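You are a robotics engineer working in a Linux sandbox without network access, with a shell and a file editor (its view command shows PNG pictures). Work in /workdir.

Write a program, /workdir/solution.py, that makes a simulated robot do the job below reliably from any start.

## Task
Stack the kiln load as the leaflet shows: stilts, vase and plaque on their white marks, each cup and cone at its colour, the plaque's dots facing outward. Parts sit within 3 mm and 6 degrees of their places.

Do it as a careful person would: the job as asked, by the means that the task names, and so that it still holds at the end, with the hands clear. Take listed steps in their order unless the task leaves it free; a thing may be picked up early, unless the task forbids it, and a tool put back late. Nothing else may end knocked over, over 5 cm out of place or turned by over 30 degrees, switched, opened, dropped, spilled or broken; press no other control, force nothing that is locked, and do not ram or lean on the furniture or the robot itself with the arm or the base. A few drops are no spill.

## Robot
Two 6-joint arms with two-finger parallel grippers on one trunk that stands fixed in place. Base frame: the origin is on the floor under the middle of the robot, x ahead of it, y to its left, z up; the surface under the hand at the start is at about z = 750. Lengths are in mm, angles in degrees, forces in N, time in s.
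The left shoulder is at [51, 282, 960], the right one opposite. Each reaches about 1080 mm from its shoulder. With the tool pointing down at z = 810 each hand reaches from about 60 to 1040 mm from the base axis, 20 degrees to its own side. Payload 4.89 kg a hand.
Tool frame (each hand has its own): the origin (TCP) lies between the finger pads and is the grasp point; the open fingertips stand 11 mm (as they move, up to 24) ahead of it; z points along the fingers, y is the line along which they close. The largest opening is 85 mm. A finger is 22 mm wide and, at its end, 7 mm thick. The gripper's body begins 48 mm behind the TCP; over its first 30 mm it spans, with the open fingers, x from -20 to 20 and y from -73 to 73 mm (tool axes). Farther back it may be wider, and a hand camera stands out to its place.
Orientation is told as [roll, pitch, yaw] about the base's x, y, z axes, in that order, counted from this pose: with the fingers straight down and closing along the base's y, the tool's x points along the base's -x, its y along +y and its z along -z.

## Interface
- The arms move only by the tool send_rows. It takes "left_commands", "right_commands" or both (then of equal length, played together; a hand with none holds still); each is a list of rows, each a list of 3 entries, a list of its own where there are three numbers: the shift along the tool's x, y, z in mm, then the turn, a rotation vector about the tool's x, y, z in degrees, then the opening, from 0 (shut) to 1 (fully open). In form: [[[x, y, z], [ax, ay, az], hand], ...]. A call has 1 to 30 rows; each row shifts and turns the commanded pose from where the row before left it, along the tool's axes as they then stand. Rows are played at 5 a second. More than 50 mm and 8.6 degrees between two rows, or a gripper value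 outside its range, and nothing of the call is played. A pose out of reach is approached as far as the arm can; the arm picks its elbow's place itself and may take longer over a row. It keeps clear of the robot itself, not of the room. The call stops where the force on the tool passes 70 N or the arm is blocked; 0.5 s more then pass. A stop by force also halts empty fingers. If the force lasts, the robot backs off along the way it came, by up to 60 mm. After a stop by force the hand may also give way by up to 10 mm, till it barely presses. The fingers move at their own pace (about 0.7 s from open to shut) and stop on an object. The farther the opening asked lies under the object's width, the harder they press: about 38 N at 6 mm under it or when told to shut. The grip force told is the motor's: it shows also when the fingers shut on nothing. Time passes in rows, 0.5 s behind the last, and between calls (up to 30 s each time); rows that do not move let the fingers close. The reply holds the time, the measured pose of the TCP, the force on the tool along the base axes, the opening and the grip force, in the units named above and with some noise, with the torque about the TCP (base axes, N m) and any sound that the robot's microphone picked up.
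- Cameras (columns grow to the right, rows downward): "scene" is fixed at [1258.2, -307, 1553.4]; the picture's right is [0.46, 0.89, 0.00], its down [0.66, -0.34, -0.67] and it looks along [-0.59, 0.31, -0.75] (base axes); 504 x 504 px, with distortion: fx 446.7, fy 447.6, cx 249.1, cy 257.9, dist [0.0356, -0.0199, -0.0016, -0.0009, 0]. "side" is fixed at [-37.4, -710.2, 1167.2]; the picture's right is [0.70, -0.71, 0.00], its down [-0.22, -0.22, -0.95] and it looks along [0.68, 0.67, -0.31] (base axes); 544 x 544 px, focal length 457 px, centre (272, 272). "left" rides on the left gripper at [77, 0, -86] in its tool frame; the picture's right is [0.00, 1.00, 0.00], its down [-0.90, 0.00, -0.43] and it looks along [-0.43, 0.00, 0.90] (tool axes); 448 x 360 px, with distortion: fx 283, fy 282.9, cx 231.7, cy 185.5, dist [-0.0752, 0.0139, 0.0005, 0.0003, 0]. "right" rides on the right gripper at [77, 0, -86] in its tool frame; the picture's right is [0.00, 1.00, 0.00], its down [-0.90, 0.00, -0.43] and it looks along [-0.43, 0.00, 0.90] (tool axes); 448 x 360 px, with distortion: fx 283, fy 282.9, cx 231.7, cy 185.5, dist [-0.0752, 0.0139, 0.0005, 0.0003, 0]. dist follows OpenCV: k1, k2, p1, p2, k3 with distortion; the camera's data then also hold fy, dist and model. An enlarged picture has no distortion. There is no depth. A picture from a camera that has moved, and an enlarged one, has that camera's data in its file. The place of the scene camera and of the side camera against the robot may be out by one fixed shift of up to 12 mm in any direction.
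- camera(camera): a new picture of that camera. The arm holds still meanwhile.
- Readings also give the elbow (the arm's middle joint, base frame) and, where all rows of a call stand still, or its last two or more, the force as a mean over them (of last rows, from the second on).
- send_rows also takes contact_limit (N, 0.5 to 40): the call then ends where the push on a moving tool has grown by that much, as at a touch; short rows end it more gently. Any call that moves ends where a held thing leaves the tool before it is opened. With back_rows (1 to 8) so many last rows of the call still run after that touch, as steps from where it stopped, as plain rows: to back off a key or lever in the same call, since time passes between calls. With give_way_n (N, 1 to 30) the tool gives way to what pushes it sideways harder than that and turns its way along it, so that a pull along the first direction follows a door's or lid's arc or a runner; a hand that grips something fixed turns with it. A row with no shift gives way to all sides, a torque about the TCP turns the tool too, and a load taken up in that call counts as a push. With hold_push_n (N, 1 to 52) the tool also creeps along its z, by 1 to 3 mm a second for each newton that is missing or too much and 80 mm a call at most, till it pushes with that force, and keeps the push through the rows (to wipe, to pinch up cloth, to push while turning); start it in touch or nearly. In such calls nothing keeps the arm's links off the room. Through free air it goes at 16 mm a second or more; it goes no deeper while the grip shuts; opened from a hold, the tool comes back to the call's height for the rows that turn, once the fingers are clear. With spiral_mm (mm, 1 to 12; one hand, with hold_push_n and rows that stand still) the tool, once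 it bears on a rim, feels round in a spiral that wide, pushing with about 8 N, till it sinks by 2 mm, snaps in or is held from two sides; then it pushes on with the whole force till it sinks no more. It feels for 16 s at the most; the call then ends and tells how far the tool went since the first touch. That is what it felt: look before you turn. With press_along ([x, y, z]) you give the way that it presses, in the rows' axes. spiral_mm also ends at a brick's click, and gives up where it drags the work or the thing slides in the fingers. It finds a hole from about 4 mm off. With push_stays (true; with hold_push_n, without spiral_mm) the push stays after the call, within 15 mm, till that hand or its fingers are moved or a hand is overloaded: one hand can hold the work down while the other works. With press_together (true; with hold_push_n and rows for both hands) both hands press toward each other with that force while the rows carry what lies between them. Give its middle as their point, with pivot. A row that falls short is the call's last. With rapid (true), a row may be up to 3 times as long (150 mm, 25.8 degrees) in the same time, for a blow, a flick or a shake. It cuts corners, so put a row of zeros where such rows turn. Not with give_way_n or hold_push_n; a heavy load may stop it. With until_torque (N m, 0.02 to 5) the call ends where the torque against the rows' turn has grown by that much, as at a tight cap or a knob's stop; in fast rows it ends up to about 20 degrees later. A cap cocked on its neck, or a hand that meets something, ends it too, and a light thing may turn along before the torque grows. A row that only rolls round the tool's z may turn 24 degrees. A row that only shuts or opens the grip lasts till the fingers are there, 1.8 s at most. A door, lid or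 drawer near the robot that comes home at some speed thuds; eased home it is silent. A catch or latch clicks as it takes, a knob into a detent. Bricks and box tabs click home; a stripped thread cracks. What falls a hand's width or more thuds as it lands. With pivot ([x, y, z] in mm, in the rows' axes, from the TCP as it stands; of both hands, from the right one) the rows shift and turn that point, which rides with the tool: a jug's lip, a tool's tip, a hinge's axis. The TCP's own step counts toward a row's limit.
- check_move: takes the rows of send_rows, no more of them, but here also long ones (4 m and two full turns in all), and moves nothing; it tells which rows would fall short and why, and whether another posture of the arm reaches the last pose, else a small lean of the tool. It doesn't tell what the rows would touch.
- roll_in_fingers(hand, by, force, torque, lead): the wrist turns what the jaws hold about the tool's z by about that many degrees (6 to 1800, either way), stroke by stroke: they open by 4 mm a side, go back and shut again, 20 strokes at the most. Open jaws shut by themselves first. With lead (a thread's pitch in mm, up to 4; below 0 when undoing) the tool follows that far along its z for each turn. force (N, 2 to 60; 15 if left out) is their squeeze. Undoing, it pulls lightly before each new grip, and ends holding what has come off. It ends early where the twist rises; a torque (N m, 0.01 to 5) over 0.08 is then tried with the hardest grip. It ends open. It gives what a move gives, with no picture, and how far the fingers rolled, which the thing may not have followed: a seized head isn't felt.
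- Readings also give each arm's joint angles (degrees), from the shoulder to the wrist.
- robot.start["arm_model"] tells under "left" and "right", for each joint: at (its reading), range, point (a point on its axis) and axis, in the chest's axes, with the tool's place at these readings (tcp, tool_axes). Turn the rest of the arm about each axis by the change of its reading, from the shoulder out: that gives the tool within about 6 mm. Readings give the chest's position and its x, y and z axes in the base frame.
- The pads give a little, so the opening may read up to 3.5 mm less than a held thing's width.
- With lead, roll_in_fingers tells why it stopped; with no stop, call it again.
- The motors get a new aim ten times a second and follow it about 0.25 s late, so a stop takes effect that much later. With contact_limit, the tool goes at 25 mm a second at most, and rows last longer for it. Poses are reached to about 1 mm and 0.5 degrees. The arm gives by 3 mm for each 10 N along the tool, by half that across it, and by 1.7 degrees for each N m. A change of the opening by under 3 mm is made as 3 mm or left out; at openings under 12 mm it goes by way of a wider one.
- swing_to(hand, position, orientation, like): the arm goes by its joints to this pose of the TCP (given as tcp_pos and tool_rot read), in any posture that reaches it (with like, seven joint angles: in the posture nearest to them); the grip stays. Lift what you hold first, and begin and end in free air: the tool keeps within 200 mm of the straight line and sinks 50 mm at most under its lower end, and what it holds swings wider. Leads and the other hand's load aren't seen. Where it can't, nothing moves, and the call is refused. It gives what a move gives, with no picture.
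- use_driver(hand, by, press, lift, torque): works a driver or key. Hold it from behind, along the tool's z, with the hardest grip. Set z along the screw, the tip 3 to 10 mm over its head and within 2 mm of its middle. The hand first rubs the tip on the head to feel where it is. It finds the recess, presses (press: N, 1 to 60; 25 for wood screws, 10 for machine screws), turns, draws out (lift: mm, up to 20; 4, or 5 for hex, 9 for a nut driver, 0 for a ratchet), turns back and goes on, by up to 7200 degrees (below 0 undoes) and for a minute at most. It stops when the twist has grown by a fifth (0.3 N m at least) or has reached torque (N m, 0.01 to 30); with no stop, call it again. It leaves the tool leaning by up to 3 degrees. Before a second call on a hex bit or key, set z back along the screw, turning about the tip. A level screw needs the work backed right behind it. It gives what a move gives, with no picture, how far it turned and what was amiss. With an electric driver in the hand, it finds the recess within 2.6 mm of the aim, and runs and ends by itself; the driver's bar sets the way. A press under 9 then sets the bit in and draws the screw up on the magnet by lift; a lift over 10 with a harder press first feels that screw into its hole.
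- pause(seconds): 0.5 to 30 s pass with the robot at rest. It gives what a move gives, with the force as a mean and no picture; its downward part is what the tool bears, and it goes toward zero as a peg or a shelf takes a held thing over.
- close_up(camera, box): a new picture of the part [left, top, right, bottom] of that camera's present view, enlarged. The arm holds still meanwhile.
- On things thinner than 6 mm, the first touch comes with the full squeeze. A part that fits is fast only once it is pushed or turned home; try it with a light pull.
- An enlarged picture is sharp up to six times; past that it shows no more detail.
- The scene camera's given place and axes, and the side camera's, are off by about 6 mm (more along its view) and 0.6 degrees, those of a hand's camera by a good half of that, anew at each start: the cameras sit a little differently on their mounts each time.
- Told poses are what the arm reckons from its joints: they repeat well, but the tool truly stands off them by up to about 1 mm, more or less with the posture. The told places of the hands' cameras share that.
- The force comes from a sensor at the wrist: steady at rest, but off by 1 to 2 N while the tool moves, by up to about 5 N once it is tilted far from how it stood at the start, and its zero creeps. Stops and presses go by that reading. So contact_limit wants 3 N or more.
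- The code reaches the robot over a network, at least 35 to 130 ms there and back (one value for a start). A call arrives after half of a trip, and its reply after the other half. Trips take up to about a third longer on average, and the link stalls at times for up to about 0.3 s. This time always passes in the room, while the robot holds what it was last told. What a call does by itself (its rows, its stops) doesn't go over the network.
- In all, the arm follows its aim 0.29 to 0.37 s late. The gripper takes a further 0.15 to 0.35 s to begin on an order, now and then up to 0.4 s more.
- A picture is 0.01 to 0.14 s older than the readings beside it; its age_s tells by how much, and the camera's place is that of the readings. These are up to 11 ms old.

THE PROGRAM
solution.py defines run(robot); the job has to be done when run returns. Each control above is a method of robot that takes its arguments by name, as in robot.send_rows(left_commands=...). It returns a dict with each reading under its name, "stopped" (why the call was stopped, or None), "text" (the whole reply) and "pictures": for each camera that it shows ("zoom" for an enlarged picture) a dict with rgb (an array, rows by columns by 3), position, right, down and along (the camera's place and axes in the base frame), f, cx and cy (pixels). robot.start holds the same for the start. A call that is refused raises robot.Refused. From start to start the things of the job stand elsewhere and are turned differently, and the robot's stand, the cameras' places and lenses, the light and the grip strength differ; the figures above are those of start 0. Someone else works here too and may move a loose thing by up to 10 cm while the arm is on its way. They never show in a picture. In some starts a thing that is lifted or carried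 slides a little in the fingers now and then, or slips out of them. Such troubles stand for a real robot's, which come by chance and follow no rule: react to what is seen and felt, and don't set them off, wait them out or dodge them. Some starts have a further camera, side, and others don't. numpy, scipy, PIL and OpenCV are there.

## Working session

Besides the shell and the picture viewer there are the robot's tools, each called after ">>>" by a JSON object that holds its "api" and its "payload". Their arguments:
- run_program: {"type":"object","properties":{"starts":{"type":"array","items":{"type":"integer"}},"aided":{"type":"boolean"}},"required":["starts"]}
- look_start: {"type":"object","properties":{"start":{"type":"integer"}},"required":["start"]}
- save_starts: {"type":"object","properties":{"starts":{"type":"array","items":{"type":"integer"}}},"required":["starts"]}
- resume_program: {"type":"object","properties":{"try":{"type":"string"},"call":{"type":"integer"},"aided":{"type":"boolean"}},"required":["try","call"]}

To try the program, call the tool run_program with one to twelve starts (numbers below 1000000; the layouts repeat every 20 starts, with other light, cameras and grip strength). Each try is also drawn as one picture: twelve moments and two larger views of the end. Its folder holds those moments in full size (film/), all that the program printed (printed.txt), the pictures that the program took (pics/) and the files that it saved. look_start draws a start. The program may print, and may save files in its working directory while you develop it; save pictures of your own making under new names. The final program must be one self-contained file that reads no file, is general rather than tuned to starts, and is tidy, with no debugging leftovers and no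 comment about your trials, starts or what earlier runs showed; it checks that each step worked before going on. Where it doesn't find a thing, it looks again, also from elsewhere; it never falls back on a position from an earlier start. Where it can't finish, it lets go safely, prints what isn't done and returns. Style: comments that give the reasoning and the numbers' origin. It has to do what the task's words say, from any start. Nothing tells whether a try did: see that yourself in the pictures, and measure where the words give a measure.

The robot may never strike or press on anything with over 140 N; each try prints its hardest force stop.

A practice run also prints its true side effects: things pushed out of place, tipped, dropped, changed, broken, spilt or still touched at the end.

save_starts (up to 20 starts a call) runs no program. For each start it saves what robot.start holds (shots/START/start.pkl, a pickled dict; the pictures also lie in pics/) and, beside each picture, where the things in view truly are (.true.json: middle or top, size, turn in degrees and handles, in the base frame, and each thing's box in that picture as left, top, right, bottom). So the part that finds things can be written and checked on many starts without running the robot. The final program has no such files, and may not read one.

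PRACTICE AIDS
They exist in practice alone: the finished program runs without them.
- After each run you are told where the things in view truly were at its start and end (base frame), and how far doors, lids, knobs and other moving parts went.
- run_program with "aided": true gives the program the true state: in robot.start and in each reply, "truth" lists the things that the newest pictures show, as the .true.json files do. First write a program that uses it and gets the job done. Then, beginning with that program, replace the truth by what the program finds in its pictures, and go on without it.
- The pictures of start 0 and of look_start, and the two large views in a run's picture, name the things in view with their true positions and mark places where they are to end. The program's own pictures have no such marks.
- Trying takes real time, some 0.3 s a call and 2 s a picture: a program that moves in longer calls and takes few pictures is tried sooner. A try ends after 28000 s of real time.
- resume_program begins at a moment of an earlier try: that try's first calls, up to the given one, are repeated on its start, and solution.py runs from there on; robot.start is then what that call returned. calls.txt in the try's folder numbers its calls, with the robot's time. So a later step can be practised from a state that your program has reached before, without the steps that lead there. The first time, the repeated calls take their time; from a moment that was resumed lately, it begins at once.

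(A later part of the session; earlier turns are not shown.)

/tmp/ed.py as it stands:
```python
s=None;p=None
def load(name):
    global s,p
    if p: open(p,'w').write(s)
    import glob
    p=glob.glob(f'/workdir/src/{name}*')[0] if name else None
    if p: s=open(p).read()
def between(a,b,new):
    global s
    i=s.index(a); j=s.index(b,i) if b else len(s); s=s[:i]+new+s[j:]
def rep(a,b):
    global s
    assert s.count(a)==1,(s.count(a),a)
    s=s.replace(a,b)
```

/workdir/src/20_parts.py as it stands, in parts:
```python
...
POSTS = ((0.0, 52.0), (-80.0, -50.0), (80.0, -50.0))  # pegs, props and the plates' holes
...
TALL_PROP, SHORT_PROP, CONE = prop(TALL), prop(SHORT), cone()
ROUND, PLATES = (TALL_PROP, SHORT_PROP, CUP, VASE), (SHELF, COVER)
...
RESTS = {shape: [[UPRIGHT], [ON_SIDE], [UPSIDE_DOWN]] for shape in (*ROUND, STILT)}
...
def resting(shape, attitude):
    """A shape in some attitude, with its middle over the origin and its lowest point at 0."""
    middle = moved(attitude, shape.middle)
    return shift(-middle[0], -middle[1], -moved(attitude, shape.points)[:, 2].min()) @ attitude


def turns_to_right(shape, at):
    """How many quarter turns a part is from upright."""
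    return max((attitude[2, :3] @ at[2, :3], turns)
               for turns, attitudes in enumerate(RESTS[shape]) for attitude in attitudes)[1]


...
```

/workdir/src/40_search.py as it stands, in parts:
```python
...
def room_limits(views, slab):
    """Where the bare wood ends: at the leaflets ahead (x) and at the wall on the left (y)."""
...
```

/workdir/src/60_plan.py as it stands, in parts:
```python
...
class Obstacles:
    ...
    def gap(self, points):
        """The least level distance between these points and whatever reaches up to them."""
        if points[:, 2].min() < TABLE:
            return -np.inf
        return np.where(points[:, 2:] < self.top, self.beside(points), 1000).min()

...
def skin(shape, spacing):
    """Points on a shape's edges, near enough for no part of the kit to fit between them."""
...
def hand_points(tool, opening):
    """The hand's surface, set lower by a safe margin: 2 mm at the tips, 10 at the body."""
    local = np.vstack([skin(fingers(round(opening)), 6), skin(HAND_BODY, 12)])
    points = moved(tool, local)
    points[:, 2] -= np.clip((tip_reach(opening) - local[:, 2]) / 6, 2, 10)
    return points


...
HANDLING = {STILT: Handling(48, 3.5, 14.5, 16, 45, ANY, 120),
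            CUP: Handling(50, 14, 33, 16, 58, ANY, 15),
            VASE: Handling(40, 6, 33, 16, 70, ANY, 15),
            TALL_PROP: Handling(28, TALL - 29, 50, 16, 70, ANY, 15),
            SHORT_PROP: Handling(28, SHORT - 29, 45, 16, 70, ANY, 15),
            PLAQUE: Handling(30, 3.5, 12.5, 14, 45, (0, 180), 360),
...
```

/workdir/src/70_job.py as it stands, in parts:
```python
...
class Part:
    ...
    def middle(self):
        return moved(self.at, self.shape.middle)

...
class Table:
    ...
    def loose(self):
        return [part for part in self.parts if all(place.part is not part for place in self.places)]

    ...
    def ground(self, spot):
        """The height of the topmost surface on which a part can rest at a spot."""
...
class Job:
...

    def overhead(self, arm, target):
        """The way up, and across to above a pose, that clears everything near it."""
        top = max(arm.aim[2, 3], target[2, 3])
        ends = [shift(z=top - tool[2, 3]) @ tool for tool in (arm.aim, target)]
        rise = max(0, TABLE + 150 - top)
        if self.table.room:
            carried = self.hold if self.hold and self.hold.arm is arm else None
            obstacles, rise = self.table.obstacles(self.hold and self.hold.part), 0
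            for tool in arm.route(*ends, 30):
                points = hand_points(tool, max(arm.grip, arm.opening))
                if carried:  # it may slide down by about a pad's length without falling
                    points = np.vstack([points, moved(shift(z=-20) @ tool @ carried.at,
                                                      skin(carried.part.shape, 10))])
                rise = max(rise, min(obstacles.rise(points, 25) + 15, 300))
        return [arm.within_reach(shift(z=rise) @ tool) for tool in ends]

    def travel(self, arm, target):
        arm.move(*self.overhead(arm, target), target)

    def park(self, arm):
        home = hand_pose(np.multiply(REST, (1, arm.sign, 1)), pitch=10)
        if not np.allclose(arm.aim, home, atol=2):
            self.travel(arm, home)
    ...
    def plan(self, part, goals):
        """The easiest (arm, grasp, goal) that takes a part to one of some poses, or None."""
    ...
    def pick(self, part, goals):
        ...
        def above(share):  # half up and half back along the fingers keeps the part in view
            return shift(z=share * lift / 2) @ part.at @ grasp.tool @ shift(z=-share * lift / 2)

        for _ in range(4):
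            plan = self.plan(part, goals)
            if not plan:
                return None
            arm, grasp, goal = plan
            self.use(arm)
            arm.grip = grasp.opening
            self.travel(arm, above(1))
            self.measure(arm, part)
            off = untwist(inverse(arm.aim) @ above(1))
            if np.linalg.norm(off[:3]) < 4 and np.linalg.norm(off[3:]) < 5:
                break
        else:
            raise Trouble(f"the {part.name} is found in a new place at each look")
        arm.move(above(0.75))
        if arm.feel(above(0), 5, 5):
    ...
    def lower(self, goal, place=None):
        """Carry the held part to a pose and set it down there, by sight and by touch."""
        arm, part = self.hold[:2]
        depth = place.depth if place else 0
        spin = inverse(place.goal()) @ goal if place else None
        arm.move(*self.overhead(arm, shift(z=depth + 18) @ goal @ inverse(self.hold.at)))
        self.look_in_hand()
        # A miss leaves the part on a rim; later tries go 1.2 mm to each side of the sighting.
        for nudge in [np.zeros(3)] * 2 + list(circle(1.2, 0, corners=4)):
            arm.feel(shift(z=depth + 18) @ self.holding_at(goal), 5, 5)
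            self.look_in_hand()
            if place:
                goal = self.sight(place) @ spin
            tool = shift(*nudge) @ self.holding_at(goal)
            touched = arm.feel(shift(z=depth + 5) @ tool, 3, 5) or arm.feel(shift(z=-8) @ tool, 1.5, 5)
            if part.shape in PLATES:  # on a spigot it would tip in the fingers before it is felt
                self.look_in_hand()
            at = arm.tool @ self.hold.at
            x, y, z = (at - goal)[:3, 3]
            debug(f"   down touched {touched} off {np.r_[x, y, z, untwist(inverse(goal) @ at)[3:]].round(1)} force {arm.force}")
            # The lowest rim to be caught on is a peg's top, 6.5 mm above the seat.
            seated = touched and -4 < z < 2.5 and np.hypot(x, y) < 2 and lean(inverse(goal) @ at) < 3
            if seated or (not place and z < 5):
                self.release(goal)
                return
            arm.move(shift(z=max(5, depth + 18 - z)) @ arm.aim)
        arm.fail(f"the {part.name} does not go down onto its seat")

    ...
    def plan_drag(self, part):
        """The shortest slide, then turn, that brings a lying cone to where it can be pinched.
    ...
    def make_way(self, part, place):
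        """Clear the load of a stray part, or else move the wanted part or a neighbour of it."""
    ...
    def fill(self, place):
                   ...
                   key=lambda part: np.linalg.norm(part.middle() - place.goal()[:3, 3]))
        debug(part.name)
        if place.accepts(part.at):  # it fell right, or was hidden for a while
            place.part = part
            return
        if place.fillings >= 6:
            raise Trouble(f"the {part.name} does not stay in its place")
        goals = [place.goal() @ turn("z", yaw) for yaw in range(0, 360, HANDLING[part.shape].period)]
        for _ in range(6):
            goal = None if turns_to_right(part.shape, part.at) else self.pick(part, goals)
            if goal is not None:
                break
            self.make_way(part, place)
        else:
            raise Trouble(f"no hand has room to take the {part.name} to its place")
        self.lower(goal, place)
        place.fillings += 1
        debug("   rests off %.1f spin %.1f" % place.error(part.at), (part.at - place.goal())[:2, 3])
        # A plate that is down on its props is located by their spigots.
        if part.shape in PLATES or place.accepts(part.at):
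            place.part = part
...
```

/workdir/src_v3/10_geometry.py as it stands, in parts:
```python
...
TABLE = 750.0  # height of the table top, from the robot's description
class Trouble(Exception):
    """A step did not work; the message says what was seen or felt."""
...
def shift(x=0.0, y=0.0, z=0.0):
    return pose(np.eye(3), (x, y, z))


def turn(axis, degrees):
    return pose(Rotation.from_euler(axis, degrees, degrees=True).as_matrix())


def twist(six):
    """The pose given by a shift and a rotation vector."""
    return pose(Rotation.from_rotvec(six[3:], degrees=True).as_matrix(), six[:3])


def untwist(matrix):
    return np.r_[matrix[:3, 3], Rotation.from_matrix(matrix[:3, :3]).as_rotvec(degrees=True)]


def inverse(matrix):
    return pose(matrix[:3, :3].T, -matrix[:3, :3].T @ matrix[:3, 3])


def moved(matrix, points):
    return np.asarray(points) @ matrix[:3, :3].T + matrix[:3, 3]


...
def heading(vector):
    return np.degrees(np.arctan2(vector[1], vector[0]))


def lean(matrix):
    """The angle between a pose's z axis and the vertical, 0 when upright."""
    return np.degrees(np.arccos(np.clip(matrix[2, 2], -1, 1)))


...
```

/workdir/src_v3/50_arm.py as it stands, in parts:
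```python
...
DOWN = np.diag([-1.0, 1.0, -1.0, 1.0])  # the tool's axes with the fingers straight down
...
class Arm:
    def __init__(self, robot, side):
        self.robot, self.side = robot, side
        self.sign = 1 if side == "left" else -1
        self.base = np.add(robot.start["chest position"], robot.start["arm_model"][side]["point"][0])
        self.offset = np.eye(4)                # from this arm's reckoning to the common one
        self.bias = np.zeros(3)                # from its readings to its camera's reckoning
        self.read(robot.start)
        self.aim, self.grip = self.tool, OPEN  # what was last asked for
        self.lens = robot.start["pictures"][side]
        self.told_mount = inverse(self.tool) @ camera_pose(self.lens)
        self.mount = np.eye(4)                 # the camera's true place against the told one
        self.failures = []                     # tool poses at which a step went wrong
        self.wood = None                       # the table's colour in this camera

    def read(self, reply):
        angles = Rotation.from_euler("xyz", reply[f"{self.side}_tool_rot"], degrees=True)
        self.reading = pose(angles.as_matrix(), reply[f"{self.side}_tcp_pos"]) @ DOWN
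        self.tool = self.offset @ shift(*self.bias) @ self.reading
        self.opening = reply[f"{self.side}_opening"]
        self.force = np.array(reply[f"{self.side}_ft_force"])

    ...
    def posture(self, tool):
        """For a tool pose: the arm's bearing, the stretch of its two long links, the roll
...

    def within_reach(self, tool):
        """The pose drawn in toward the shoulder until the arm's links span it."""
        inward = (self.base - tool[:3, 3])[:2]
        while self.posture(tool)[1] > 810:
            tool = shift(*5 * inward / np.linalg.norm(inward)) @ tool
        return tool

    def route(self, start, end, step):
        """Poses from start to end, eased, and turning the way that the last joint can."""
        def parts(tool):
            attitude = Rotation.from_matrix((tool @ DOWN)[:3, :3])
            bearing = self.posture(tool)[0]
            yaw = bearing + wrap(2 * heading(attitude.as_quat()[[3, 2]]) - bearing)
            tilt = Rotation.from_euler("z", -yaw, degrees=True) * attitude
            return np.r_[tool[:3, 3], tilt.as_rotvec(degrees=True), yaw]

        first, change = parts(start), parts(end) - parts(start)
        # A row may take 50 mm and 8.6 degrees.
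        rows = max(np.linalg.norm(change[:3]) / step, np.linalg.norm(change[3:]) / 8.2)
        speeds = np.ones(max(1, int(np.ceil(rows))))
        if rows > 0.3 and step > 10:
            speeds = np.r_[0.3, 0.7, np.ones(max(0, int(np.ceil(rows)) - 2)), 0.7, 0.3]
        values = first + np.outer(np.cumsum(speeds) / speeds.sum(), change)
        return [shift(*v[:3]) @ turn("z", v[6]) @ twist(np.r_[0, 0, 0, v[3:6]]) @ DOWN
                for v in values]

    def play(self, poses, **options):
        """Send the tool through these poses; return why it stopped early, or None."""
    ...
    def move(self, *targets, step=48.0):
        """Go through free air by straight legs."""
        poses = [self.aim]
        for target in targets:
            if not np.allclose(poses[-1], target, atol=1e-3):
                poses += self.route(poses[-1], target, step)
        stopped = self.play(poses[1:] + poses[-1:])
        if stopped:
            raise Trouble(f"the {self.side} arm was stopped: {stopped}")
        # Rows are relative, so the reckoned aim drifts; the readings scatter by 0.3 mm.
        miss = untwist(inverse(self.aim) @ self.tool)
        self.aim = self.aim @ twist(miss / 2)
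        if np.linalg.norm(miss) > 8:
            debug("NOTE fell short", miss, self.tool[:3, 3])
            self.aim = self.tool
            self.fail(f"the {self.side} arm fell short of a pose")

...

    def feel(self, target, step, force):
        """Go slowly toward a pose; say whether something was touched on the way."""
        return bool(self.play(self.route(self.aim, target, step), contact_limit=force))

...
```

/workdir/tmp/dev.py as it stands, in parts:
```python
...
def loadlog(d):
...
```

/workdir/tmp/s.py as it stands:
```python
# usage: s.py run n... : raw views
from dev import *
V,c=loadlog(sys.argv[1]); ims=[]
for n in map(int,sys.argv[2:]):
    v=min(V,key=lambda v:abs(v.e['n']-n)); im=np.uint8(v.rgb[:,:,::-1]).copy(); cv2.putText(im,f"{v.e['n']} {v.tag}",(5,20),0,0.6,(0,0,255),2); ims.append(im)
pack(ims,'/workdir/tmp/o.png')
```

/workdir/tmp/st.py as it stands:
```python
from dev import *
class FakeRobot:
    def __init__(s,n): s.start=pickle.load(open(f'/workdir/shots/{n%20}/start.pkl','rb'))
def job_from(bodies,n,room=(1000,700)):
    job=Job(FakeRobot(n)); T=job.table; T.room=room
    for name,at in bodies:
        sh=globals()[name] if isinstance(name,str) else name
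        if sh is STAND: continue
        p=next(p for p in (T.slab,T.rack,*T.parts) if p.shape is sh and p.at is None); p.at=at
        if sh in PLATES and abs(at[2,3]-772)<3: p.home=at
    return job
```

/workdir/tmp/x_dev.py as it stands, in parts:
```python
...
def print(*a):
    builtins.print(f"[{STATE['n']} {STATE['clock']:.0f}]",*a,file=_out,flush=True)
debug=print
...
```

```bash
cd /workdir && awk '/^== /{p=($2~/start(5|19)$/)} p' /tmp/s25.txt | grep -v 'studied.*q=0.[0-3]' | cut -c1-150 | head -120; awk -F'[][ ]' '$2>=655 && $2<=720' runs/025_start16/log.txt | cut -c1-150
```

```text
== 025_start5 [910 1693] cpu 261.801828104 worst cover 287.3mm, short 90deg BAD(4) short:206mm/90 short:180mm/90 short:167mm/0 cover:287mm/3
   stilt | [59 112] NOTE drop list cover vase stilt
   stilt | [59 112] NOTE DROP stilt at row 6 of 10 [538.4 175.2 853.7]
   stilt | [61 116] TROUBLE Looking again, because dropped on purpose.
   stilt | [94 169] NOTE studied stilt q=0.79 like 0.88 middle [511. 183.6 759.3] lean 0
   stilt | [137 241] inspected stilt q=0.52 off 2.1 spin 2.5 [-2.1 0.6]
   vase | [290 531] measured vase q=0.01 moved [-1.5 -6.1 0. 0. 0. 0. ]
   vase | [290 531] TROUBLE Looking again, because the vase is not where it was.
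   vase | [328 594] NOTE studied vase q=0.83 like 1.00 middle [ 505.9 -325. 777.2] lean 0
   vase | [334 609] NOTE DROP vase at row 8 of 12 [ 553.8 -190.6 933.8]
   vase | [336 614] TROUBLE Looking again, because dropped on purpose.
   vase | [375 676] NOTE studied vase q=0.71 like 0.90 middle [ 574.7 -264.9 771.4] lean 88
   vase | [382 695] NOTE sets aside vase to [ 460. -240. 750.] lean 0
   vase | [385 704] NOTE rival [-0.5 -0.1 -0.5 0. -0.3 -0. ]
   cover | [561 1011] NOTE DROP cover at row 12 of 16 [ 660.7 87.4 1008.9]
   cover | [563 1017] TROUBLE Looking again, because dropped on purpose.
   cover | [590 1056] NOTE plate cover q=0.83 at [648.6 100.4 854.4] lean 0
   cover | [590 1056] NOTE plate cover q=0.86 at [ 766.5 -107.1 771.7] lean 1
   cover | [596 1098] NOTE inspected vase q=0.24
   cover | [596 1098] inspected plaque q=0.82 off 7.5 spin 0.3 [ 4. -6.4]
   cover | [596 1098] NOTE inspected yellow cone q=0.39
   cover | [596 1098] NOTE inspected short prop q=0.14
   cover | [596 1098] NOTE inspected short prop q=0.17
   cover | [596 1098] NOTE inspected short prop q=0.17
   cover | [603 1118] NOTE studied vase q=0.84 like 0.57 middle [694.1 173. 890.8] lean 0
   cover | [609 1136] NOTE studied yellow cone q=0.87 like 0.92 middle [598.2 125.5 897.7] lean 16
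   cover | [615 1154] NOTE studied short prop q=0.84 like 0.93 middle [661.1 160.9 878.2] lean 90
   cover | [622 1177] NOTE studied short prop q=0.83 like 0.94 middle [602.2 -89.6 764.6] lean 90
   cover | [629 1202] NOTE studied short prop q=0.85 like 0.91 middle [776.3 228.5 764.3] lean 90
   vase | [635 1221] NOTE sets aside vase to [480. 0. 750.] lean 0
   vase | [652 1257] NOTE sets aside short prop to [580. 300. 750.] lean 0
   yellow cone | [703 1350] TROUBLE Looking again, because no hand has room to take the yellow cone.
   yellow cone | [742 1419] NOTE studied yellow cone q=0.95 like 0.92 middle [600.3 133.3 897.5] lean 0
   short prop | [749 1438] TROUBLE Looking again, because no hand has room to take the short prop.
   short prop | [781 1486] TROUBLE Looking again, because no hand has room to take the short prop.
   short prop | [813 1539] TROUBLE Looking again, because no hand has room to take the short prop.
   short prop | [845 1589] TROUBLE Looking again, because no hand has room to take the short prop.
   short prop | [877 1637] TROUBLE Looking again, because no hand has room to take the short prop.
   short prop | [909 1688] TROUBLE Looking again, because no hand has room to take the short prop.
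== 025_start19 [496 907] cpu 130.547825066 worst vase 523.8mm, pink cup 91deg BAD(16) tall:76mm/90 tall:287mm/90 tall:105mm/90 short:245mm/0 short:175
    | [71 161] NOTE studied tall prop q=0.82 like 0.20 middle [965.2 74. 800.2] lean 0
   stilt | [79 176] NOTE drop list cone tall shelf
   tall prop | [182 360] NOTE DROP tall prop at row 7 of 11 [750.3 79.9 949.3]
   tall prop | [184 364] TROUBLE Looking again, because dropped on purpose.
   tall prop | [223 435] NOTE studied tall prop q=0.85 like 0.75 middle [671.5 31. 764.1] lean 90
   tall prop | [230 457] NOTE sets aside tall prop to [623.9 65.4 764. ] lean 90
   tall prop | [246 489] NOTE studied tall prop q=0.81 like 0.75 middle [581. 37.5 764.2] lean 91
   tall prop | [253 509] NOTE sets aside tall prop to [580. 40. 750.] lean 0
   shelf | [311 617] NOTE DROP shelf at row 10 of 14 [810.4 11.6 929.6]
   shelf | [313 623] TROUBLE Looking again, because dropped on purpose.
   shelf | [339 660] NOTE plate shelf q=0.92 at [882.9 56.3 768. ] lean 13
   shelf | [339 660] TROUBLE Looking again, because no hand has room to take the shelf.
   shelf | [365 723] TROUBLE Looking again, because no hand has room to take the shelf.
   shelf | [391 760] TROUBLE Looking again, because no hand has room to take the shelf.
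   shelf | [417 796] TROUBLE Looking again, because no hand has room to take the shelf.
   shelf | [443 830] TROUBLE Looking again, because no hand has room to take the shelf.
   shelf | [469 867] TROUBLE Looking again, because no hand has room to take the shelf.
   shelf | [495 904] TROUBLE Looking again, because no hand has room to take the shelf.
[658 1249]    gripped q=0.95 opening 14.1 force [-1.8 -0.4 -0.6] moved [ 0.1 -0.5  0.  -0.   0.   1.3]
[660 1254]    in hand q=0.96 rival 0.96 open 14.1 change [-0.8  0.1  1.1 -0.3 -0.1  0.5]
[662 1257]    in hand q=0.97 rival 0.96 open 14.1 change [-0.8 -0.   1.4  0.   0.7  0.4]
[663 1257]    base q=0.84 moved [-0.3  0.3  0.   0.   0.  -0.1]
[665 1264]       TRUE yellow witness cone [754.0, 33.0, 897.0] yaw -92.0 tilt 0
[665 1264]    down touched True off [-0.7  0.9 -2.5  0.2 -0.3 -0.2] force [-2.1 -0.1 -0.1]
[669 1268]    measured green cone q=0.91 moved [ 0.5  2.5  0.   0.   0.  -0.2]
[669 1268]    rests off 2.5 spin 0.2 [-0.8  2.4]
[669 1268] green cone
[669 1268]    plan right cost 15.5 lean 10 to 10 open 30
[671 1270]    measured green cone q=0.91 moved [-0.   0.1  0.   0.   0.  -0.1]
[675 1276]    gripped q=0.96 opening 14.1 force [-2.4 -0.4 -0.5] moved [ 0.  -0.5  0.   0.   0.   0.7]
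[677 1278]    in hand q=0.93 rival 0.94 open 14.1 change [-0.8  0.1  1.1 -0.2  0.   0.3]
[679 1282]    in hand q=0.96 rival 0.96 open 14.1 change [ 0.  -0.   0.1  0.1  0.1 -0. ]
[680 1282]    base q=0.82 moved [-2.1 -0.2  0.   0.   0.  -0.6]
[682 1288]       TRUE cone plaque [754.0, 4.0, 872.0] yaw -91.0 tilt 0
[682 1288]       TRUE pink witness cone [750.0, 3.0, 897.0] yaw 149.0 tilt 0
[682 1288]    down touched True off [ 0.4  0.8 -1.3  0.  -0.1 -0.2] force [-2.3 -0.6  0.1]
[686 1292]    measured green cone q=0.91 moved [ 1.5  1.5  0.   0.   0.  -0.8]
[686 1292]    rests off 2.1 spin 0.8 [0.6 2. ]
[692 1304]    inspected shelf q=0.82 moved [-0.2 -0.1]
[692 1304]    inspected vase q=0.81 off 0.6 spin 0.0 [-0.4 -0.4]
[692 1304]    inspected plaque q=0.84 off 4.0 spin 1.1 [0.1 4. ]
[692 1304]    inspected yellow cone q=0.90 off 0.3 spin 2.6 [-0.1 -0.3]
[692 1304]    inspected pink cone q=0.77 off 0.7 spin 1.6 [-0.4  0.5]
[692 1304]    inspected green cone q=0.89 off 0.7 spin 1.8 [-0.3  0.6]
[692 1304] plaque
[692 1304]    plan left cost 24.1 lean 10 to 10 open 44
[695 1314]    measured plaque q=0.84 moved [ 0.3 -0.1  0.   0.   0.  -0.2]
[699 1319]    gripped q=0.78 opening 29.9 force [-0.6 -1.1  0.9] moved [-0.1 -0.1  0.  -0.  -0.  -0. ]
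[700 1321]       TRUE cone plaque [753.0, 0.0, 967.0] yaw -90.0 tilt 0
[700 1321]       TRUE yellow witness cone [754.0, 29.0, 992.0] yaw -92.0 tilt 0
[700 1321]       TRUE pink witness cone [750.0, -2.0, 992.0] yaw 150.0 tilt 0
[701 1321]    in hand q=0.70 rival 0.70 open 29.9 change [ 0.   0.   0.4 -0.1 -0.3 -0.1]
[702 1325]       TRUE yellow witness cone [754.0, 30.0, 915.0] yaw -92.0 tilt 1
[703 1325]    in hand q=0.78 rival 0.78 open 29.9 change [ 0.  -0.  -0.1  0.4  0.2  0. ]
[704 1325]    base q=0.85 moved [ 0.2  0.1  0.   0.   0.  -0.1]
[705 1328]       TRUE yellow witness cone [754.0, 30.0, 903.0] yaw -92.0 tilt 1
[705 1328]       TRUE pink witness cone [750.0, -1.0, 902.0] yaw 150.0 tilt 1
[706 1330]    down touched True off [ 0.3 -0.7 -0.1  0.1 -0.1 -0. ] force [-0.9 -0.4  0.9]
[710 1334]    measured plaque q=0.84 moved [ 0.6  0.3  0.   0.   0.  -0. ]
[710 1334]    rests off 0.9 spin 0.1 [ 0.5 -0.8]
[717 1351]    inspected shelf q=0.80 moved [0.1 0.2]
[717 1351]    inspected vase q=0.81 off 0.6 spin 0.0 [-0.4 -0.5]
[717 1351]    inspected plaque q=0.84 off 0.7 spin 0.1 [ 0.1 -0.7]
[717 1351]    inspected yellow cone q=0.89 off 0.2 spin 2.9 [ 0.  -0.2]
[717 1351]    inspected pink cone q=0.79 off 0.6 spin 1.4 [-0.3  0.5]
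[717 1351]    inspected green cone q=0.88 off 0.6 spin 2.3 [-0.3  0.6]
[717 1351] short prop
[717 1351]    plan right cost 12.2 lean 20 to 20 open 44
[719 1355] NOTE fell short [ -80.   -53.1  -49.    33.5   -1.1 -169.3] [831.    3.8 903.5]
[719 1355] TROUBLE Looking again, because the right arm fell short of a pose.
```

```bash
cd /workdir && sed -n '716,721p' runs/025_start16/calls.txt | cut -c1-1500; cd tmp; cat > q6.py <<'EOF'
from st import *
V,c=loadlog('025_start16')
f=[v for v in V if v.e['n']==710][0].e['fits'][-1]
last=[v for v in V if v.e['n']==717][0]
job=job_from(f['others']+[(f['shape'],f['at'])],16,room=(1050,700)); T=job.table
arm=job.arms[1]; arm.aim=arm.tool=last.tool
part=[p for p in T.parts if p.shape is SHORT_PROP and p.at[0,3]>900][0]
goal=T.shelf.at@shift(*POSTS[0],9)
a,g,go=job.plan(part,[goal@turn('z',y) for y in range(0,360,15)])
tool=part.at@g.tool; above=shift(z=35)@tool@shift(z=-35)
print(tool,arm.posture(tool)[:3],arm.posture(go@g.tool)[:3])
P=[arm.aim]
for t in (*job.overhead(arm,above),above): P+=arm.route(P[-1],t,48)
for p in P: print(p[:3,3],round(180-lean(p)),np.round(arm.posture(p)[:3]))
EOF
python3 q6.py
```

```text
716 1350.7 s send_rows
717 1350.8 s close_up
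718 1353.3 s send_rows
719 1355.1 s send_rows
720 1360.0 s send_rows
721 1361.2 s send_rows
   plan right cost 12.2 lean 20 to 20 open 44
[[  0.94  -0.     0.34 934.86]
 [ -0.    -1.    -0.   -49.29]
 [  0.34   0.    -0.94 816.97]
 [  0.     0.     0.     1.  ]] (np.float64(16.264825357465686), np.float64(771.6267287713024), np.float64(164.6685432243969)) (np.float64(15.344718255023652), np.float64(735.6667848921711), np.float64(-137.56177109619935))
[ 769.93   20.3  1054.87] 0 [ 23. 800. -58.]
[ 769.93   20.3  1054.87] 0 [ 23. 800. -58.]
[ 771.58   19.5  1054.87] 0 [ 22. 801. -55.]
[ 775.42   17.65 1054.87] 1 [ 22. 804. -49.]
[ 780.92   15.   1054.87] 1 [ 22. 810. -41.]
[ 786.41   12.35 1054.87] 2 [ 21. 816. -33.]
[ 791.91    9.7  1054.87] 3 [ 21. 823. -24.]
[ 797.4     7.05 1054.87] 4 [ 21. 830. -16.]
[ 802.9     4.4  1054.87] 4 [ 21. 837.  -8.]
[ 808.39    1.75 1054.87] 5 [ 20. 844.   0.]
[ 813.89   -0.9  1054.87] 6 [ 20. 851.   8.]
[ 819.38   -3.55 1054.87] 7 [ 20. 857.  16.]
[ 824.88   -6.21 1054.87] 7 [ 20. 863.  24.]
[ 830.37   -8.86 1054.87] 8 [ 20. 867.  32.]
[ 835.87  -11.51 1054.87] 9 [ 21. 871.  39.]
[ 841.36  -14.16 1054.87] 10 [ 21. 873.  47.]
[ 846.86  -16.81 1054.87] 10 [ 21. 874.  55.]
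[ 852.36  -19.46 1054.87] 11 [ 21. 873.  63.]
[ 857.85  -22.11 1054.87] 12 [ 21. 872.  71.]
[ 863.35  -24.76 1054.87] 13 [ 21. 868.  79.]
[ 868.84  -27.41 1054.87] 13 [ 21. 864.  87.]
[ 874.34  -30.06 1054.87] 14 [ 21. 859.  96.]
[ 879.83  -32.71 1054.87] 15 [ 21. 853. 104.]
[ 885.33  -35.36 1054.87] 16 [ 20. 846. 113.]
[ 890.82  -38.01 1054.87] 16 [ 20. 839. 121.]
[ 896.32  -40.66 1054.87] 17 [ 19. 831. 130.]
[ 901.81  -43.31 1054.87] 18 [ 19. 824. 139.]
[ 907.31  -45.96 1054.87] 19 [ 18. 818. 147.]
[ 912.8   -48.61 1054.87] 19 [ 17. 812. 156.]
[ 916.65  -50.47 1054.87] 20 [ 17. 809. 162.]
[ 918.3   -51.26 1054.87] 20 [ 16. 807. 164.]
[ 918.64  -51.11 1042.12] 20 [ 16. 803. 164.]
[ 919.45  -50.77 1012.37] 20 [ 16. 794. 164.]
[920.6  -50.27 969.86] 20 [ 16. 784. 164.]
[921.74 -49.78 927.36] 20 [ 16. 775. 164.]
[922.55 -49.44 897.61] 20 [ 16. 770. 164.]
[922.89 -49.29 884.86] 20 [ 16. 768. 164.]
```

```bash
cd /workdir/tmp && python3 s.py 025_start5 618 620 622 625 627 629 605 607 && cp o.png o1.png && python3 s.py 025_start19 319 321 323 331 333 && cp o.png o2.png
```

```text
(no output)
```

View /workdir/tmp/o1.png

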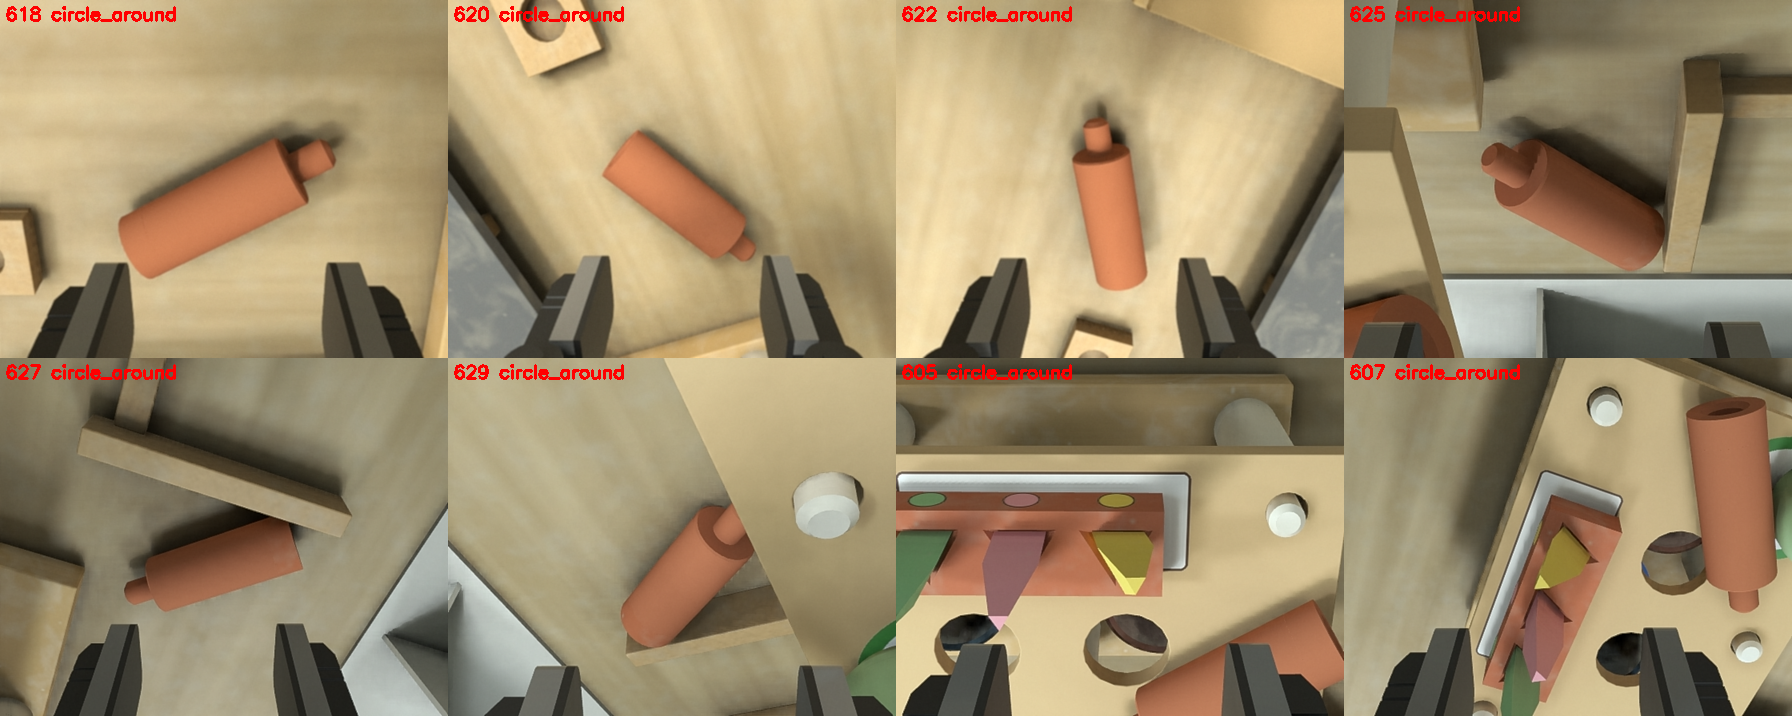

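View /workdir/tmp/o2.png

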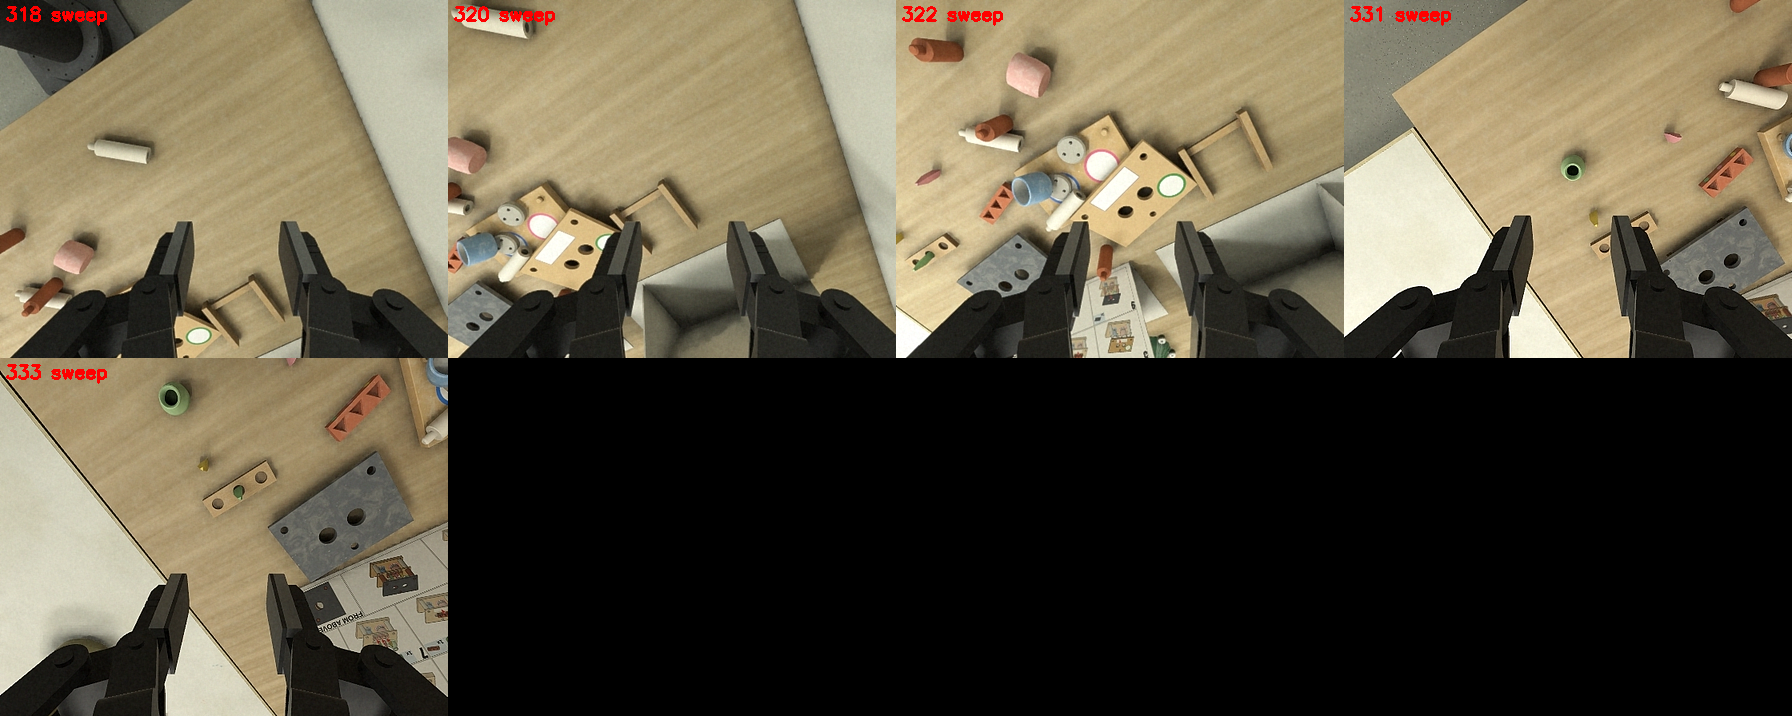

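```bash
cd /workdir && cat > /tmp/e5.py <<'EOF'
exec(open('/tmp/ed.py').read())
load('50')
rep('''        self.failures = []                     # tool poses at which a step went wrong
''','''        self.purpose, self.failures = self.tool, []  # tool poses: worked toward, and failed at
''')
rep('''        while self.posture(tool)[1] > 810:
            tool = shift(*5 * inward / np.linalg.norm(inward)) @ tool
        return tool
''','''        for _ in range(6):
            excess = max(0, self.posture(tool)[1] - 810)
            tool = shift(*excess * inward / np.linalg.norm(inward)) @ tool
        return tool
''')
rep('''        return [shift(*v[:3]) @ turn("z", v[6]) @ twist(np.r_[0, 0, 0, v[3:6]]) @ DOWN
                for v in values]
''','''        poses = [shift(*v[:3]) @ turn("z", v[6]) @ twist(np.r_[0, 0, 0, v[3:6]]) @ DOWN
                 for v in values]
        # A leaning hand that turns swings the wrist outward, so the way may have to bend.
        poses[:-1] = map(self.within_reach, poses[:-1])
        longest = np.linalg.norm(np.diff([start, *poses], axis=0)[:, :3, 3], axis=1).max()
        return poses if longest < 49.5 else self.route(start, end, step * 0.7)
''')
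between('''        stopped = self.play(poses[1:] + poses[-1:])''','''    def feel(self''','''        for first in range(1, max(len(poses), 2), 29):
            part = poses[first:first + 29] or poses
            stopped = self.play(part + part[-1:])
            if stopped:
                raise Trouble(f"the {self.side} arm was stopped: {stopped}")
            # Rows are relative, so the reckoned aim drifts; the readings scatter by 0.3 mm.
            miss = untwist(inverse(self.aim) @ self.tool)
            self.aim = self.aim @ twist(miss / 2)
            if np.linalg.norm(miss) > 8:
                debug("NOTE fell short", miss, self.tool[:3, 3])
                self.aim = self.tool
                self.fail(f"the {self.side} arm fell short of a pose")

    def fail(self, why):
        """Give up a step, and shun from now on the pose that it was to reach."""
        self.failures.append(self.purpose)
        raise Trouble(why)

''')
load('70')
between('''    def overhead(self, arm, target):''','''    def travel(self''','''    def overhead(self, arm, target):
        """The way up, and across to above a pose, that clears everything near it."""
        def at_height(top):
            return [arm.within_reach(shift(z=top - tool[2, 3]) @ tool) for tool in (arm.aim, target)]

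        top = max(arm.aim[2, 3], target[2, 3])
        if not self.table.room:
            return at_height(max(top, TABLE + 150))
        carried = self.hold if self.hold and self.hold.arm is arm else None
        obstacles = self.table.obstacles(self.hold and self.hold.part)
        for _ in range(2):  # higher up the reach is less, so the way is checked once more
            rise = 0
            for tool in arm.route(*at_height(top), 30):
                points = hand_points(tool, max(arm.grip, arm.opening))
                if carried:  # it may slide down by about a pad's length without falling
                    points = np.vstack([points, moved(shift(z=-20) @ tool @ carried.at,
                                                      skin(carried.part.shape, 10))])
                rise = max(rise, obstacles.rise(points, 25) + 15)
            top += min(rise, max(0, TABLE + 400 - top))
        return at_height(top)

''')
rep('''            arm.grip = grasp.opening
            self.travel(arm, above(1))''','''            arm.grip, arm.purpose = grasp.opening, part.at @ grasp.tool
            self.travel(arm, above(1))''')
rep('''        depth = place.depth if place else 0
''','''        arm.purpose = goal @ self.hold.grasp.tool
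        depth = place.depth if place else 0
''')
load(None)
EOF
python3 /tmp/e5.py && cd tmp && python3 q6.py | awk 'NR>5 && NR%3==0'; cat truth.py | head -30; python3 -c "
import json,glob
print(glob.glob('/workdir/shots/3/pics/*'))
print(json.load(open(glob.glob('/workdir/shots/3/pics/*scene.true.json')[0])))" | cut -c1-900; grep -h 'found \(slab\|rack\|green\)' ../runs/025_start3/log.txt
```

```text
[ 769.93   20.3  1054.87] 0 [ 23. 800. -58.]
[ 775.51   17.69 1054.87] 1 [ 22. 804. -49.]
[ 779.74    2.5  1054.87] 3 [ 21. 810. -24.]
[ 775.88  -16.65 1054.87] 5 [ 20. 810.   0.]
[ 774.57  -33.51 1054.87] 7 [ 20. 810.  24.]
[ 780.99  -45.61 1054.87] 10 [ 20. 810.  48.]
[ 798.42  -51.83 1054.87] 12 [ 20. 810.  71.]
[ 826.97  -52.82 1054.87] 14 [ 20. 810.  96.]
[ 862.95  -50.88 1054.87] 16 [ 20. 810. 121.]
[ 899.65  -49.37 1054.87] 19 [ 18. 810. 147.]
[ 920.73  -50.21 1054.87] 20 [ 16. 810. 164.]
[921.81 -49.75 969.86] 20 [ 16. 785. 164.]
[922.89 -49.29 884.86] 20 [ 16. 768. 164.]
import json,glob,pickle,collections
def truth(i):
    T={}
    for f in glob.glob(f'/workdir/shots/{i}/pics/*.true.json'):
        d=json.load(open(f))
        for t in d['things']:
            T[(t['name'],tuple(t.get('centre',t.get('top',[]))))]=t
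    return list(T.values())
if __name__=='__main__':
    by=collections.defaultdict(list)
    for i in range(20):
        for t in truth(i): by[t['name']].append((i,t))
    for n,l in by.items():
        print(n,len(l),l[0][1]['size'], set(k for _,t in l for k in t))
        print('   ',' '.join(f"{i}:({t['centre'][0]:.0f},{t['centre'][1]:.0f},{t['centre'][2]:.0f}|{t['yaw']:.0f})" for i,t in l))
    for i in range(20):
        s=pickle.load(open(f'/workdir/shots/{i}/start.pkl','rb'))
        print(i,s['left_tcp_pos'],s['left_tool_rot'],s['right_tcp_pos'],s['right_tool_rot'],s['chest position'],list(s['pictures']), s['pictures']['scene']['position'], s['pictures']['left']['f'],s['pictures']['left']['rgb'].shape)
['/workdir/shots/3/pics/000_scene.png', '/workdir/shots/3/pics/000_left.json', '/workdir/shots/3/pics/000_left.png', '/workdir/shots/3/pics/000_side.true.json', '/workdir/shots/3/pics/000_scene.json', '/workdir/shots/3/pics/000_scene.true.json', '/workdir/shots/3/pics/000_right.true.json', '/workdir/shots/3/pics/000_right.png', '/workdir/shots/3/pics/000_left.true.json', '/workdir/shots/3/pics/000_side.json', '/workdir/shots/3/pics/000_right.json', '/workdir/shots/3/pics/000_side.png']
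{'time_s': 0.0, 'things': [{'name': 'tall kiln prop', 'centre': [594.0, -125.0, 801.0], 'size': [28.0, 28.0, 101.0], 'yaw': -42.0, 'tilt': 0, 'foot_top_z': [750.0, 851.0], 'box': [196, 271, 211, 312]}, {'name': 'tall kiln prop', 'centre': [907.0, 90.0, 801.0], 'size': [28.0, 28.0, 101.0], 'yaw': 47.0, 'tilt': 0, 'foot_top_z': [750.0, 851.0], 'box': [259, 197, 268, 226]}, {'name': 'tall kiln prop', 'centre': [674.0, 160.0, 801.0], 'size': [28.0, 28.0, 101.0], 'yaw': -119.0, 'tilt': 0, 'foot_top_z': [750.0, 851.0], 'box': [172, 206, 185, 241]}, {'name': 'short kiln prop', 'centre': [653.0, -2.0, 793.0], 'size': [28.0, 28.0, 86.0], 'yaw': -146.0, 'tilt': 0, 'foot_top_z': [750.0, 836.0], 'box': [194, 241, 208, 273]}, {'name': 'short kiln prop', 'centre': [972.0, -409.0, 793.0], 'size': [28.0, 28.0, 86.0], 'yaw': -64.0, 'tilt': 0, 'foot_top_z': [750.0, 836.0], 'box': [412, 283, 434, 319]}, {'
[26 36] found slab 0.79
[51 89] found rack 0.72 at [ 778. -332.  750.]
[51 89] found green cone 0.90 at [ 616. -279.  750.]
```

```bash
cd /workdir && cat > /tmp/e6.py <<'EOF'
exec(open('/tmp/ed.py').read())
load('50')
rep("def within_reach(self, tool):","def within_reach(self, tool, stretch=810):")
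rep("self.posture(tool)[1] - 810)","self.posture(tool)[1] - stretch)")
rep('''        poses[:-1] = map(self.within_reach, poses[:-1])
''','''        stretch = max(810, self.posture(start)[1], self.posture(end)[1])
        poses = [self.within_reach(tool, stretch) for tool in poses]
''')
load(None)
EOF
python3 /tmp/e6.py && cd tmp && cat > mklay.py <<'EOF'
from dev import *
L={}
for d in sorted(glob.glob('/workdir/runs/02[234]_start*')):
    n=int(d.split('start')[-1])
    if n in L: continue
    V,c=loadlog(d.split('/')[-1])
    f=[v for v in V if v.tag=='measure'][0].e['fits'][-1]
    B=[o for o in f['others'] if o[0]]+[(f['shape'],f['at'])]
    slab=[a for s,a in B if s=='SLAB'][0]
    L[n]=(B,room_limits(V[:12],slab)); print(n,len(B),slab[:2,3].round(),L[n][1],flush=True)
    del V
pickle.dump(L,open('layouts.pkl','wb'))
EOF
python3 mklay.py
```

```text
1 21 [651. 100.] (np.float64(876.0), np.float64(698.0))
10 21 [701.  99.] (np.float64(926.0), np.float64(698.0))
12 21 [700.   1.] (np.float64(926.0), np.float64(600.0))
3 21 [800.   0.] (np.float64(1028.0), np.float64(598.0))
4 21 [650.   0.] (np.float64(876.0), np.float64(598.0))
5 21 [650. 100.] (np.float64(876.0), np.float64(696.0))
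6 21 [700.   1.] (np.float64(926.0), np.float64(598.0))
8 21 [699.   0.] (np.float64(926.0), np.float64(598.0))
11 21 [750.   0.] (np.float64(978.0), np.float64(600.0))
14 21 [800.   1.] (np.float64(1028.0), np.float64(598.0))
15 21 [699.   1.] (np.float64(924.0), np.float64(598.0))
16 21 [800.  -0.] (np.float64(1034.0), np.float64(598.0))
17 21 [700.   0.] (np.float64(926.0), np.float64(598.0))
18 21 [750.  -0.] (np.float64(980.0), np.float64(598.0))
19 20 [801.  -0.] (np.float64(1028.0), np.float64(598.0))
9 21 [750.   1.] (np.float64(978.0), np.float64(598.0))
0 21 [700.  -0.] (np.float64(926.0), np.float64(598.0))
13 21 [650.  -0.] (np.float64(878.0), np.float64(598.0))
2 21 [700.   0.] (np.float64(924.0), np.float64(598.0))
7 21 [701.  -0.] (np.float64(926.0), np.float64(598.0))
```

```bash
cd /workdir/tmp && cat > mc.py <<'EOF'
# Monte Carlo: can a fallen part be taken?
from st import *
import dev
L=pickle.load(open('layouts.pkl','rb'))
dev.debug=lambda *a:None
def case(seed,kinds=None):
    rng=np.random.default_rng(seed)
    while True:
        n=int(rng.integers(20)); B,room=L[n]
        if len(B)<21: continue
        job=job_from(B,n,room); T=job.table
        k=int(rng.integers(17))
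        if T.places[k].shape in PLATES or kinds and T.places[k].shape not in kinds: continue
        for i,pl in enumerate(T.places[:k+1]):
            part=min((p for p in T.loose() if p.shape is pl.shape),key=lambda p:np.linalg.norm(p.middle()-pl.goal()[:3,3]))
            if i<k: part.at=pl.goal(); pl.part=part
        a,b=part.at[:2,3],pl.goal()[:2,3]
        for _ in range(20):
            xy=a+(b-a)*rng.uniform()+rng.normal(0,45,2)
            R=RESTS[part.shape]; u=rng.uniform(); rests=R[0 if u<.2 else 1 if u<.9 or len(R)<3 else 2]
            att=turn('z',rng.uniform(0,360))@rests[rng.integers(len(rests))]
            z=T.ground(xy); at=shift(*xy,z)@resting(part.shape,att)
            P=moved(shift(z=0.5)@at,skin(part.shape,6))
            if T.obstacles(part).gap(P)<0 or abs(z-754)<1: continue
            if z>751 and min(T.ground(xy+d) for d in ((8,8),(-8,8),(8,-8),(-8,-8)))<z-1: continue
            part.at=at
            return job,part,pl,n
def solve(job,part,pl):
    T=job.table; log=[]
    def pick(p,goals):
        r=job.plan(p,goals)
        if r: job.hold=p; job.cost=r[1].penalty; return r[2]
    def lower(goal,place=None):
        log.append(f'{job.hold.name}:{turns_to_right(job.hold.shape,goal)}'); job.hold.at=goal
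        for q in T.places:
            if q.part is job.hold: q.part=None
        job.hold=None
    def drag(p):
        r=job.plan_drag(p)
        if r: p.at=p.at@r[1][-1]@inverse(r[1][0]); log.append('drag')
        return bool(r)
    job.pick,job.lower,job.drag=pick,lower,drag
    goals=[pl.goal()@turn('z',y) for y in range(0,360,HANDLING[part.shape].period)]
    try:
        for _ in range(6):
            if not turns_to_right(part.shape,part.at) and job.plan(part,goals): return True,log
            job.make_way(part,pl)
    except Trouble: pass
    return False,log
if __name__=='__main__':
    for seed in eval(sys.argv[1]):
        job,part,pl,n=case(seed); at=part.at.copy(); t0=time.time(); m=part.middle()-job.table.slab.at[:3,3]
        ok,log=solve(job,part,pl)
        print(seed,'OK ' if ok else 'BAD',n,part.name,'rel',m.round(),'turns',turns_to_right(part.shape,at),'axis',heading(at[:2,2]).round(),log,round(time.time()-t0),flush=True)
EOF
(timeout 560 python3 mc.py 'range(0,400,2)' > mc_a.txt 2>&1 &) ; timeout 560 python3 mc.py 'range(1,400,2)' > mc_b.txt 2>&1; sleep 2; cat mc_a.txt mc_b.txt | wc -l; cat mc_a.txt mc_b.txt | grep -v ' OK '
```

```text
267
28 BAD 13 short prop rel [-23. -40. 157.] turns 2 axis 34.0 ['short prop:2', 'short prop:2', 'short prop:2', 'short prop:2', 'short prop:2', 'short prop:2'] 22
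76 BAD 11 short prop rel [93. 22. 43.] turns 0 axis 0.0 [] 3
158 BAD 1 short prop rel [-99.  28.  43.] turns 2 axis 35.0 ['short prop:2', 'short prop:2', 'short prop:2', 'short prop:2', 'short prop:2', 'short prop:2'] 20
234 BAD 9 short prop rel [-11.  37. 128.] turns 1 axis -91.0 [] 2
246 BAD 14 tall prop rel [ 62. 127.  14.] turns 1 axis -13.0 [] 0
258 BAD 10 tall prop rel [-86.  89.  51.] turns 2 axis 56.0 ['tall prop:1', 'tall prop:1', 'tall prop:1', 'tall prop:1', 'tall prop:1', 'tall prop:1'] 5
272 BAD 2 tall prop rel [-36. -69.  71.] turns 2 axis 36.0 ['tall prop:2', 'tall prop:2', 'tall prop:2', 'tall prop:2', 'tall prop:2', 'tall prop:2'] 24
276 BAD 12 short prop rel [92. 55. 43.] turns 0 axis 0.0 [] 3
13 BAD 17 short prop rel [-119.   58.   43.] turns 2 axis 13.0 ['short prop:2', 'short prop:2', 'short prop:2', 'short prop:2', 'short prop:2', 'short prop:2'] 26
105 BAD 5 pink cone rel [ 40.  26. 121.] turns 1 axis -16.0 [] 6
107 BAD 2 pink cone rel [-87. -84.   7.] turns 1 axis -62.0 [] 158
163 BAD 8 short prop rel [170. -44.  14.] turns 1 axis 158.0 [] 0
181 BAD 13 short prop rel [-87. -91.  14.] turns 1 axis 106.0 [] 1
195 BAD 5 stilt rel [94.  2. 24.] turns 1 axis 123.0 ['stilt:1', 'stilt:1', 'stilt:1', 'stilt:1', 'stilt:1', 'stilt:1'] 4
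225 BAD 17 pink cone rel [ -32. -150.    7.] turns 1 axis 112.0 [] 135
239 BAD 16 stilt rel [103. 128.  24.] turns 1 axis 0.0 [] 1
```

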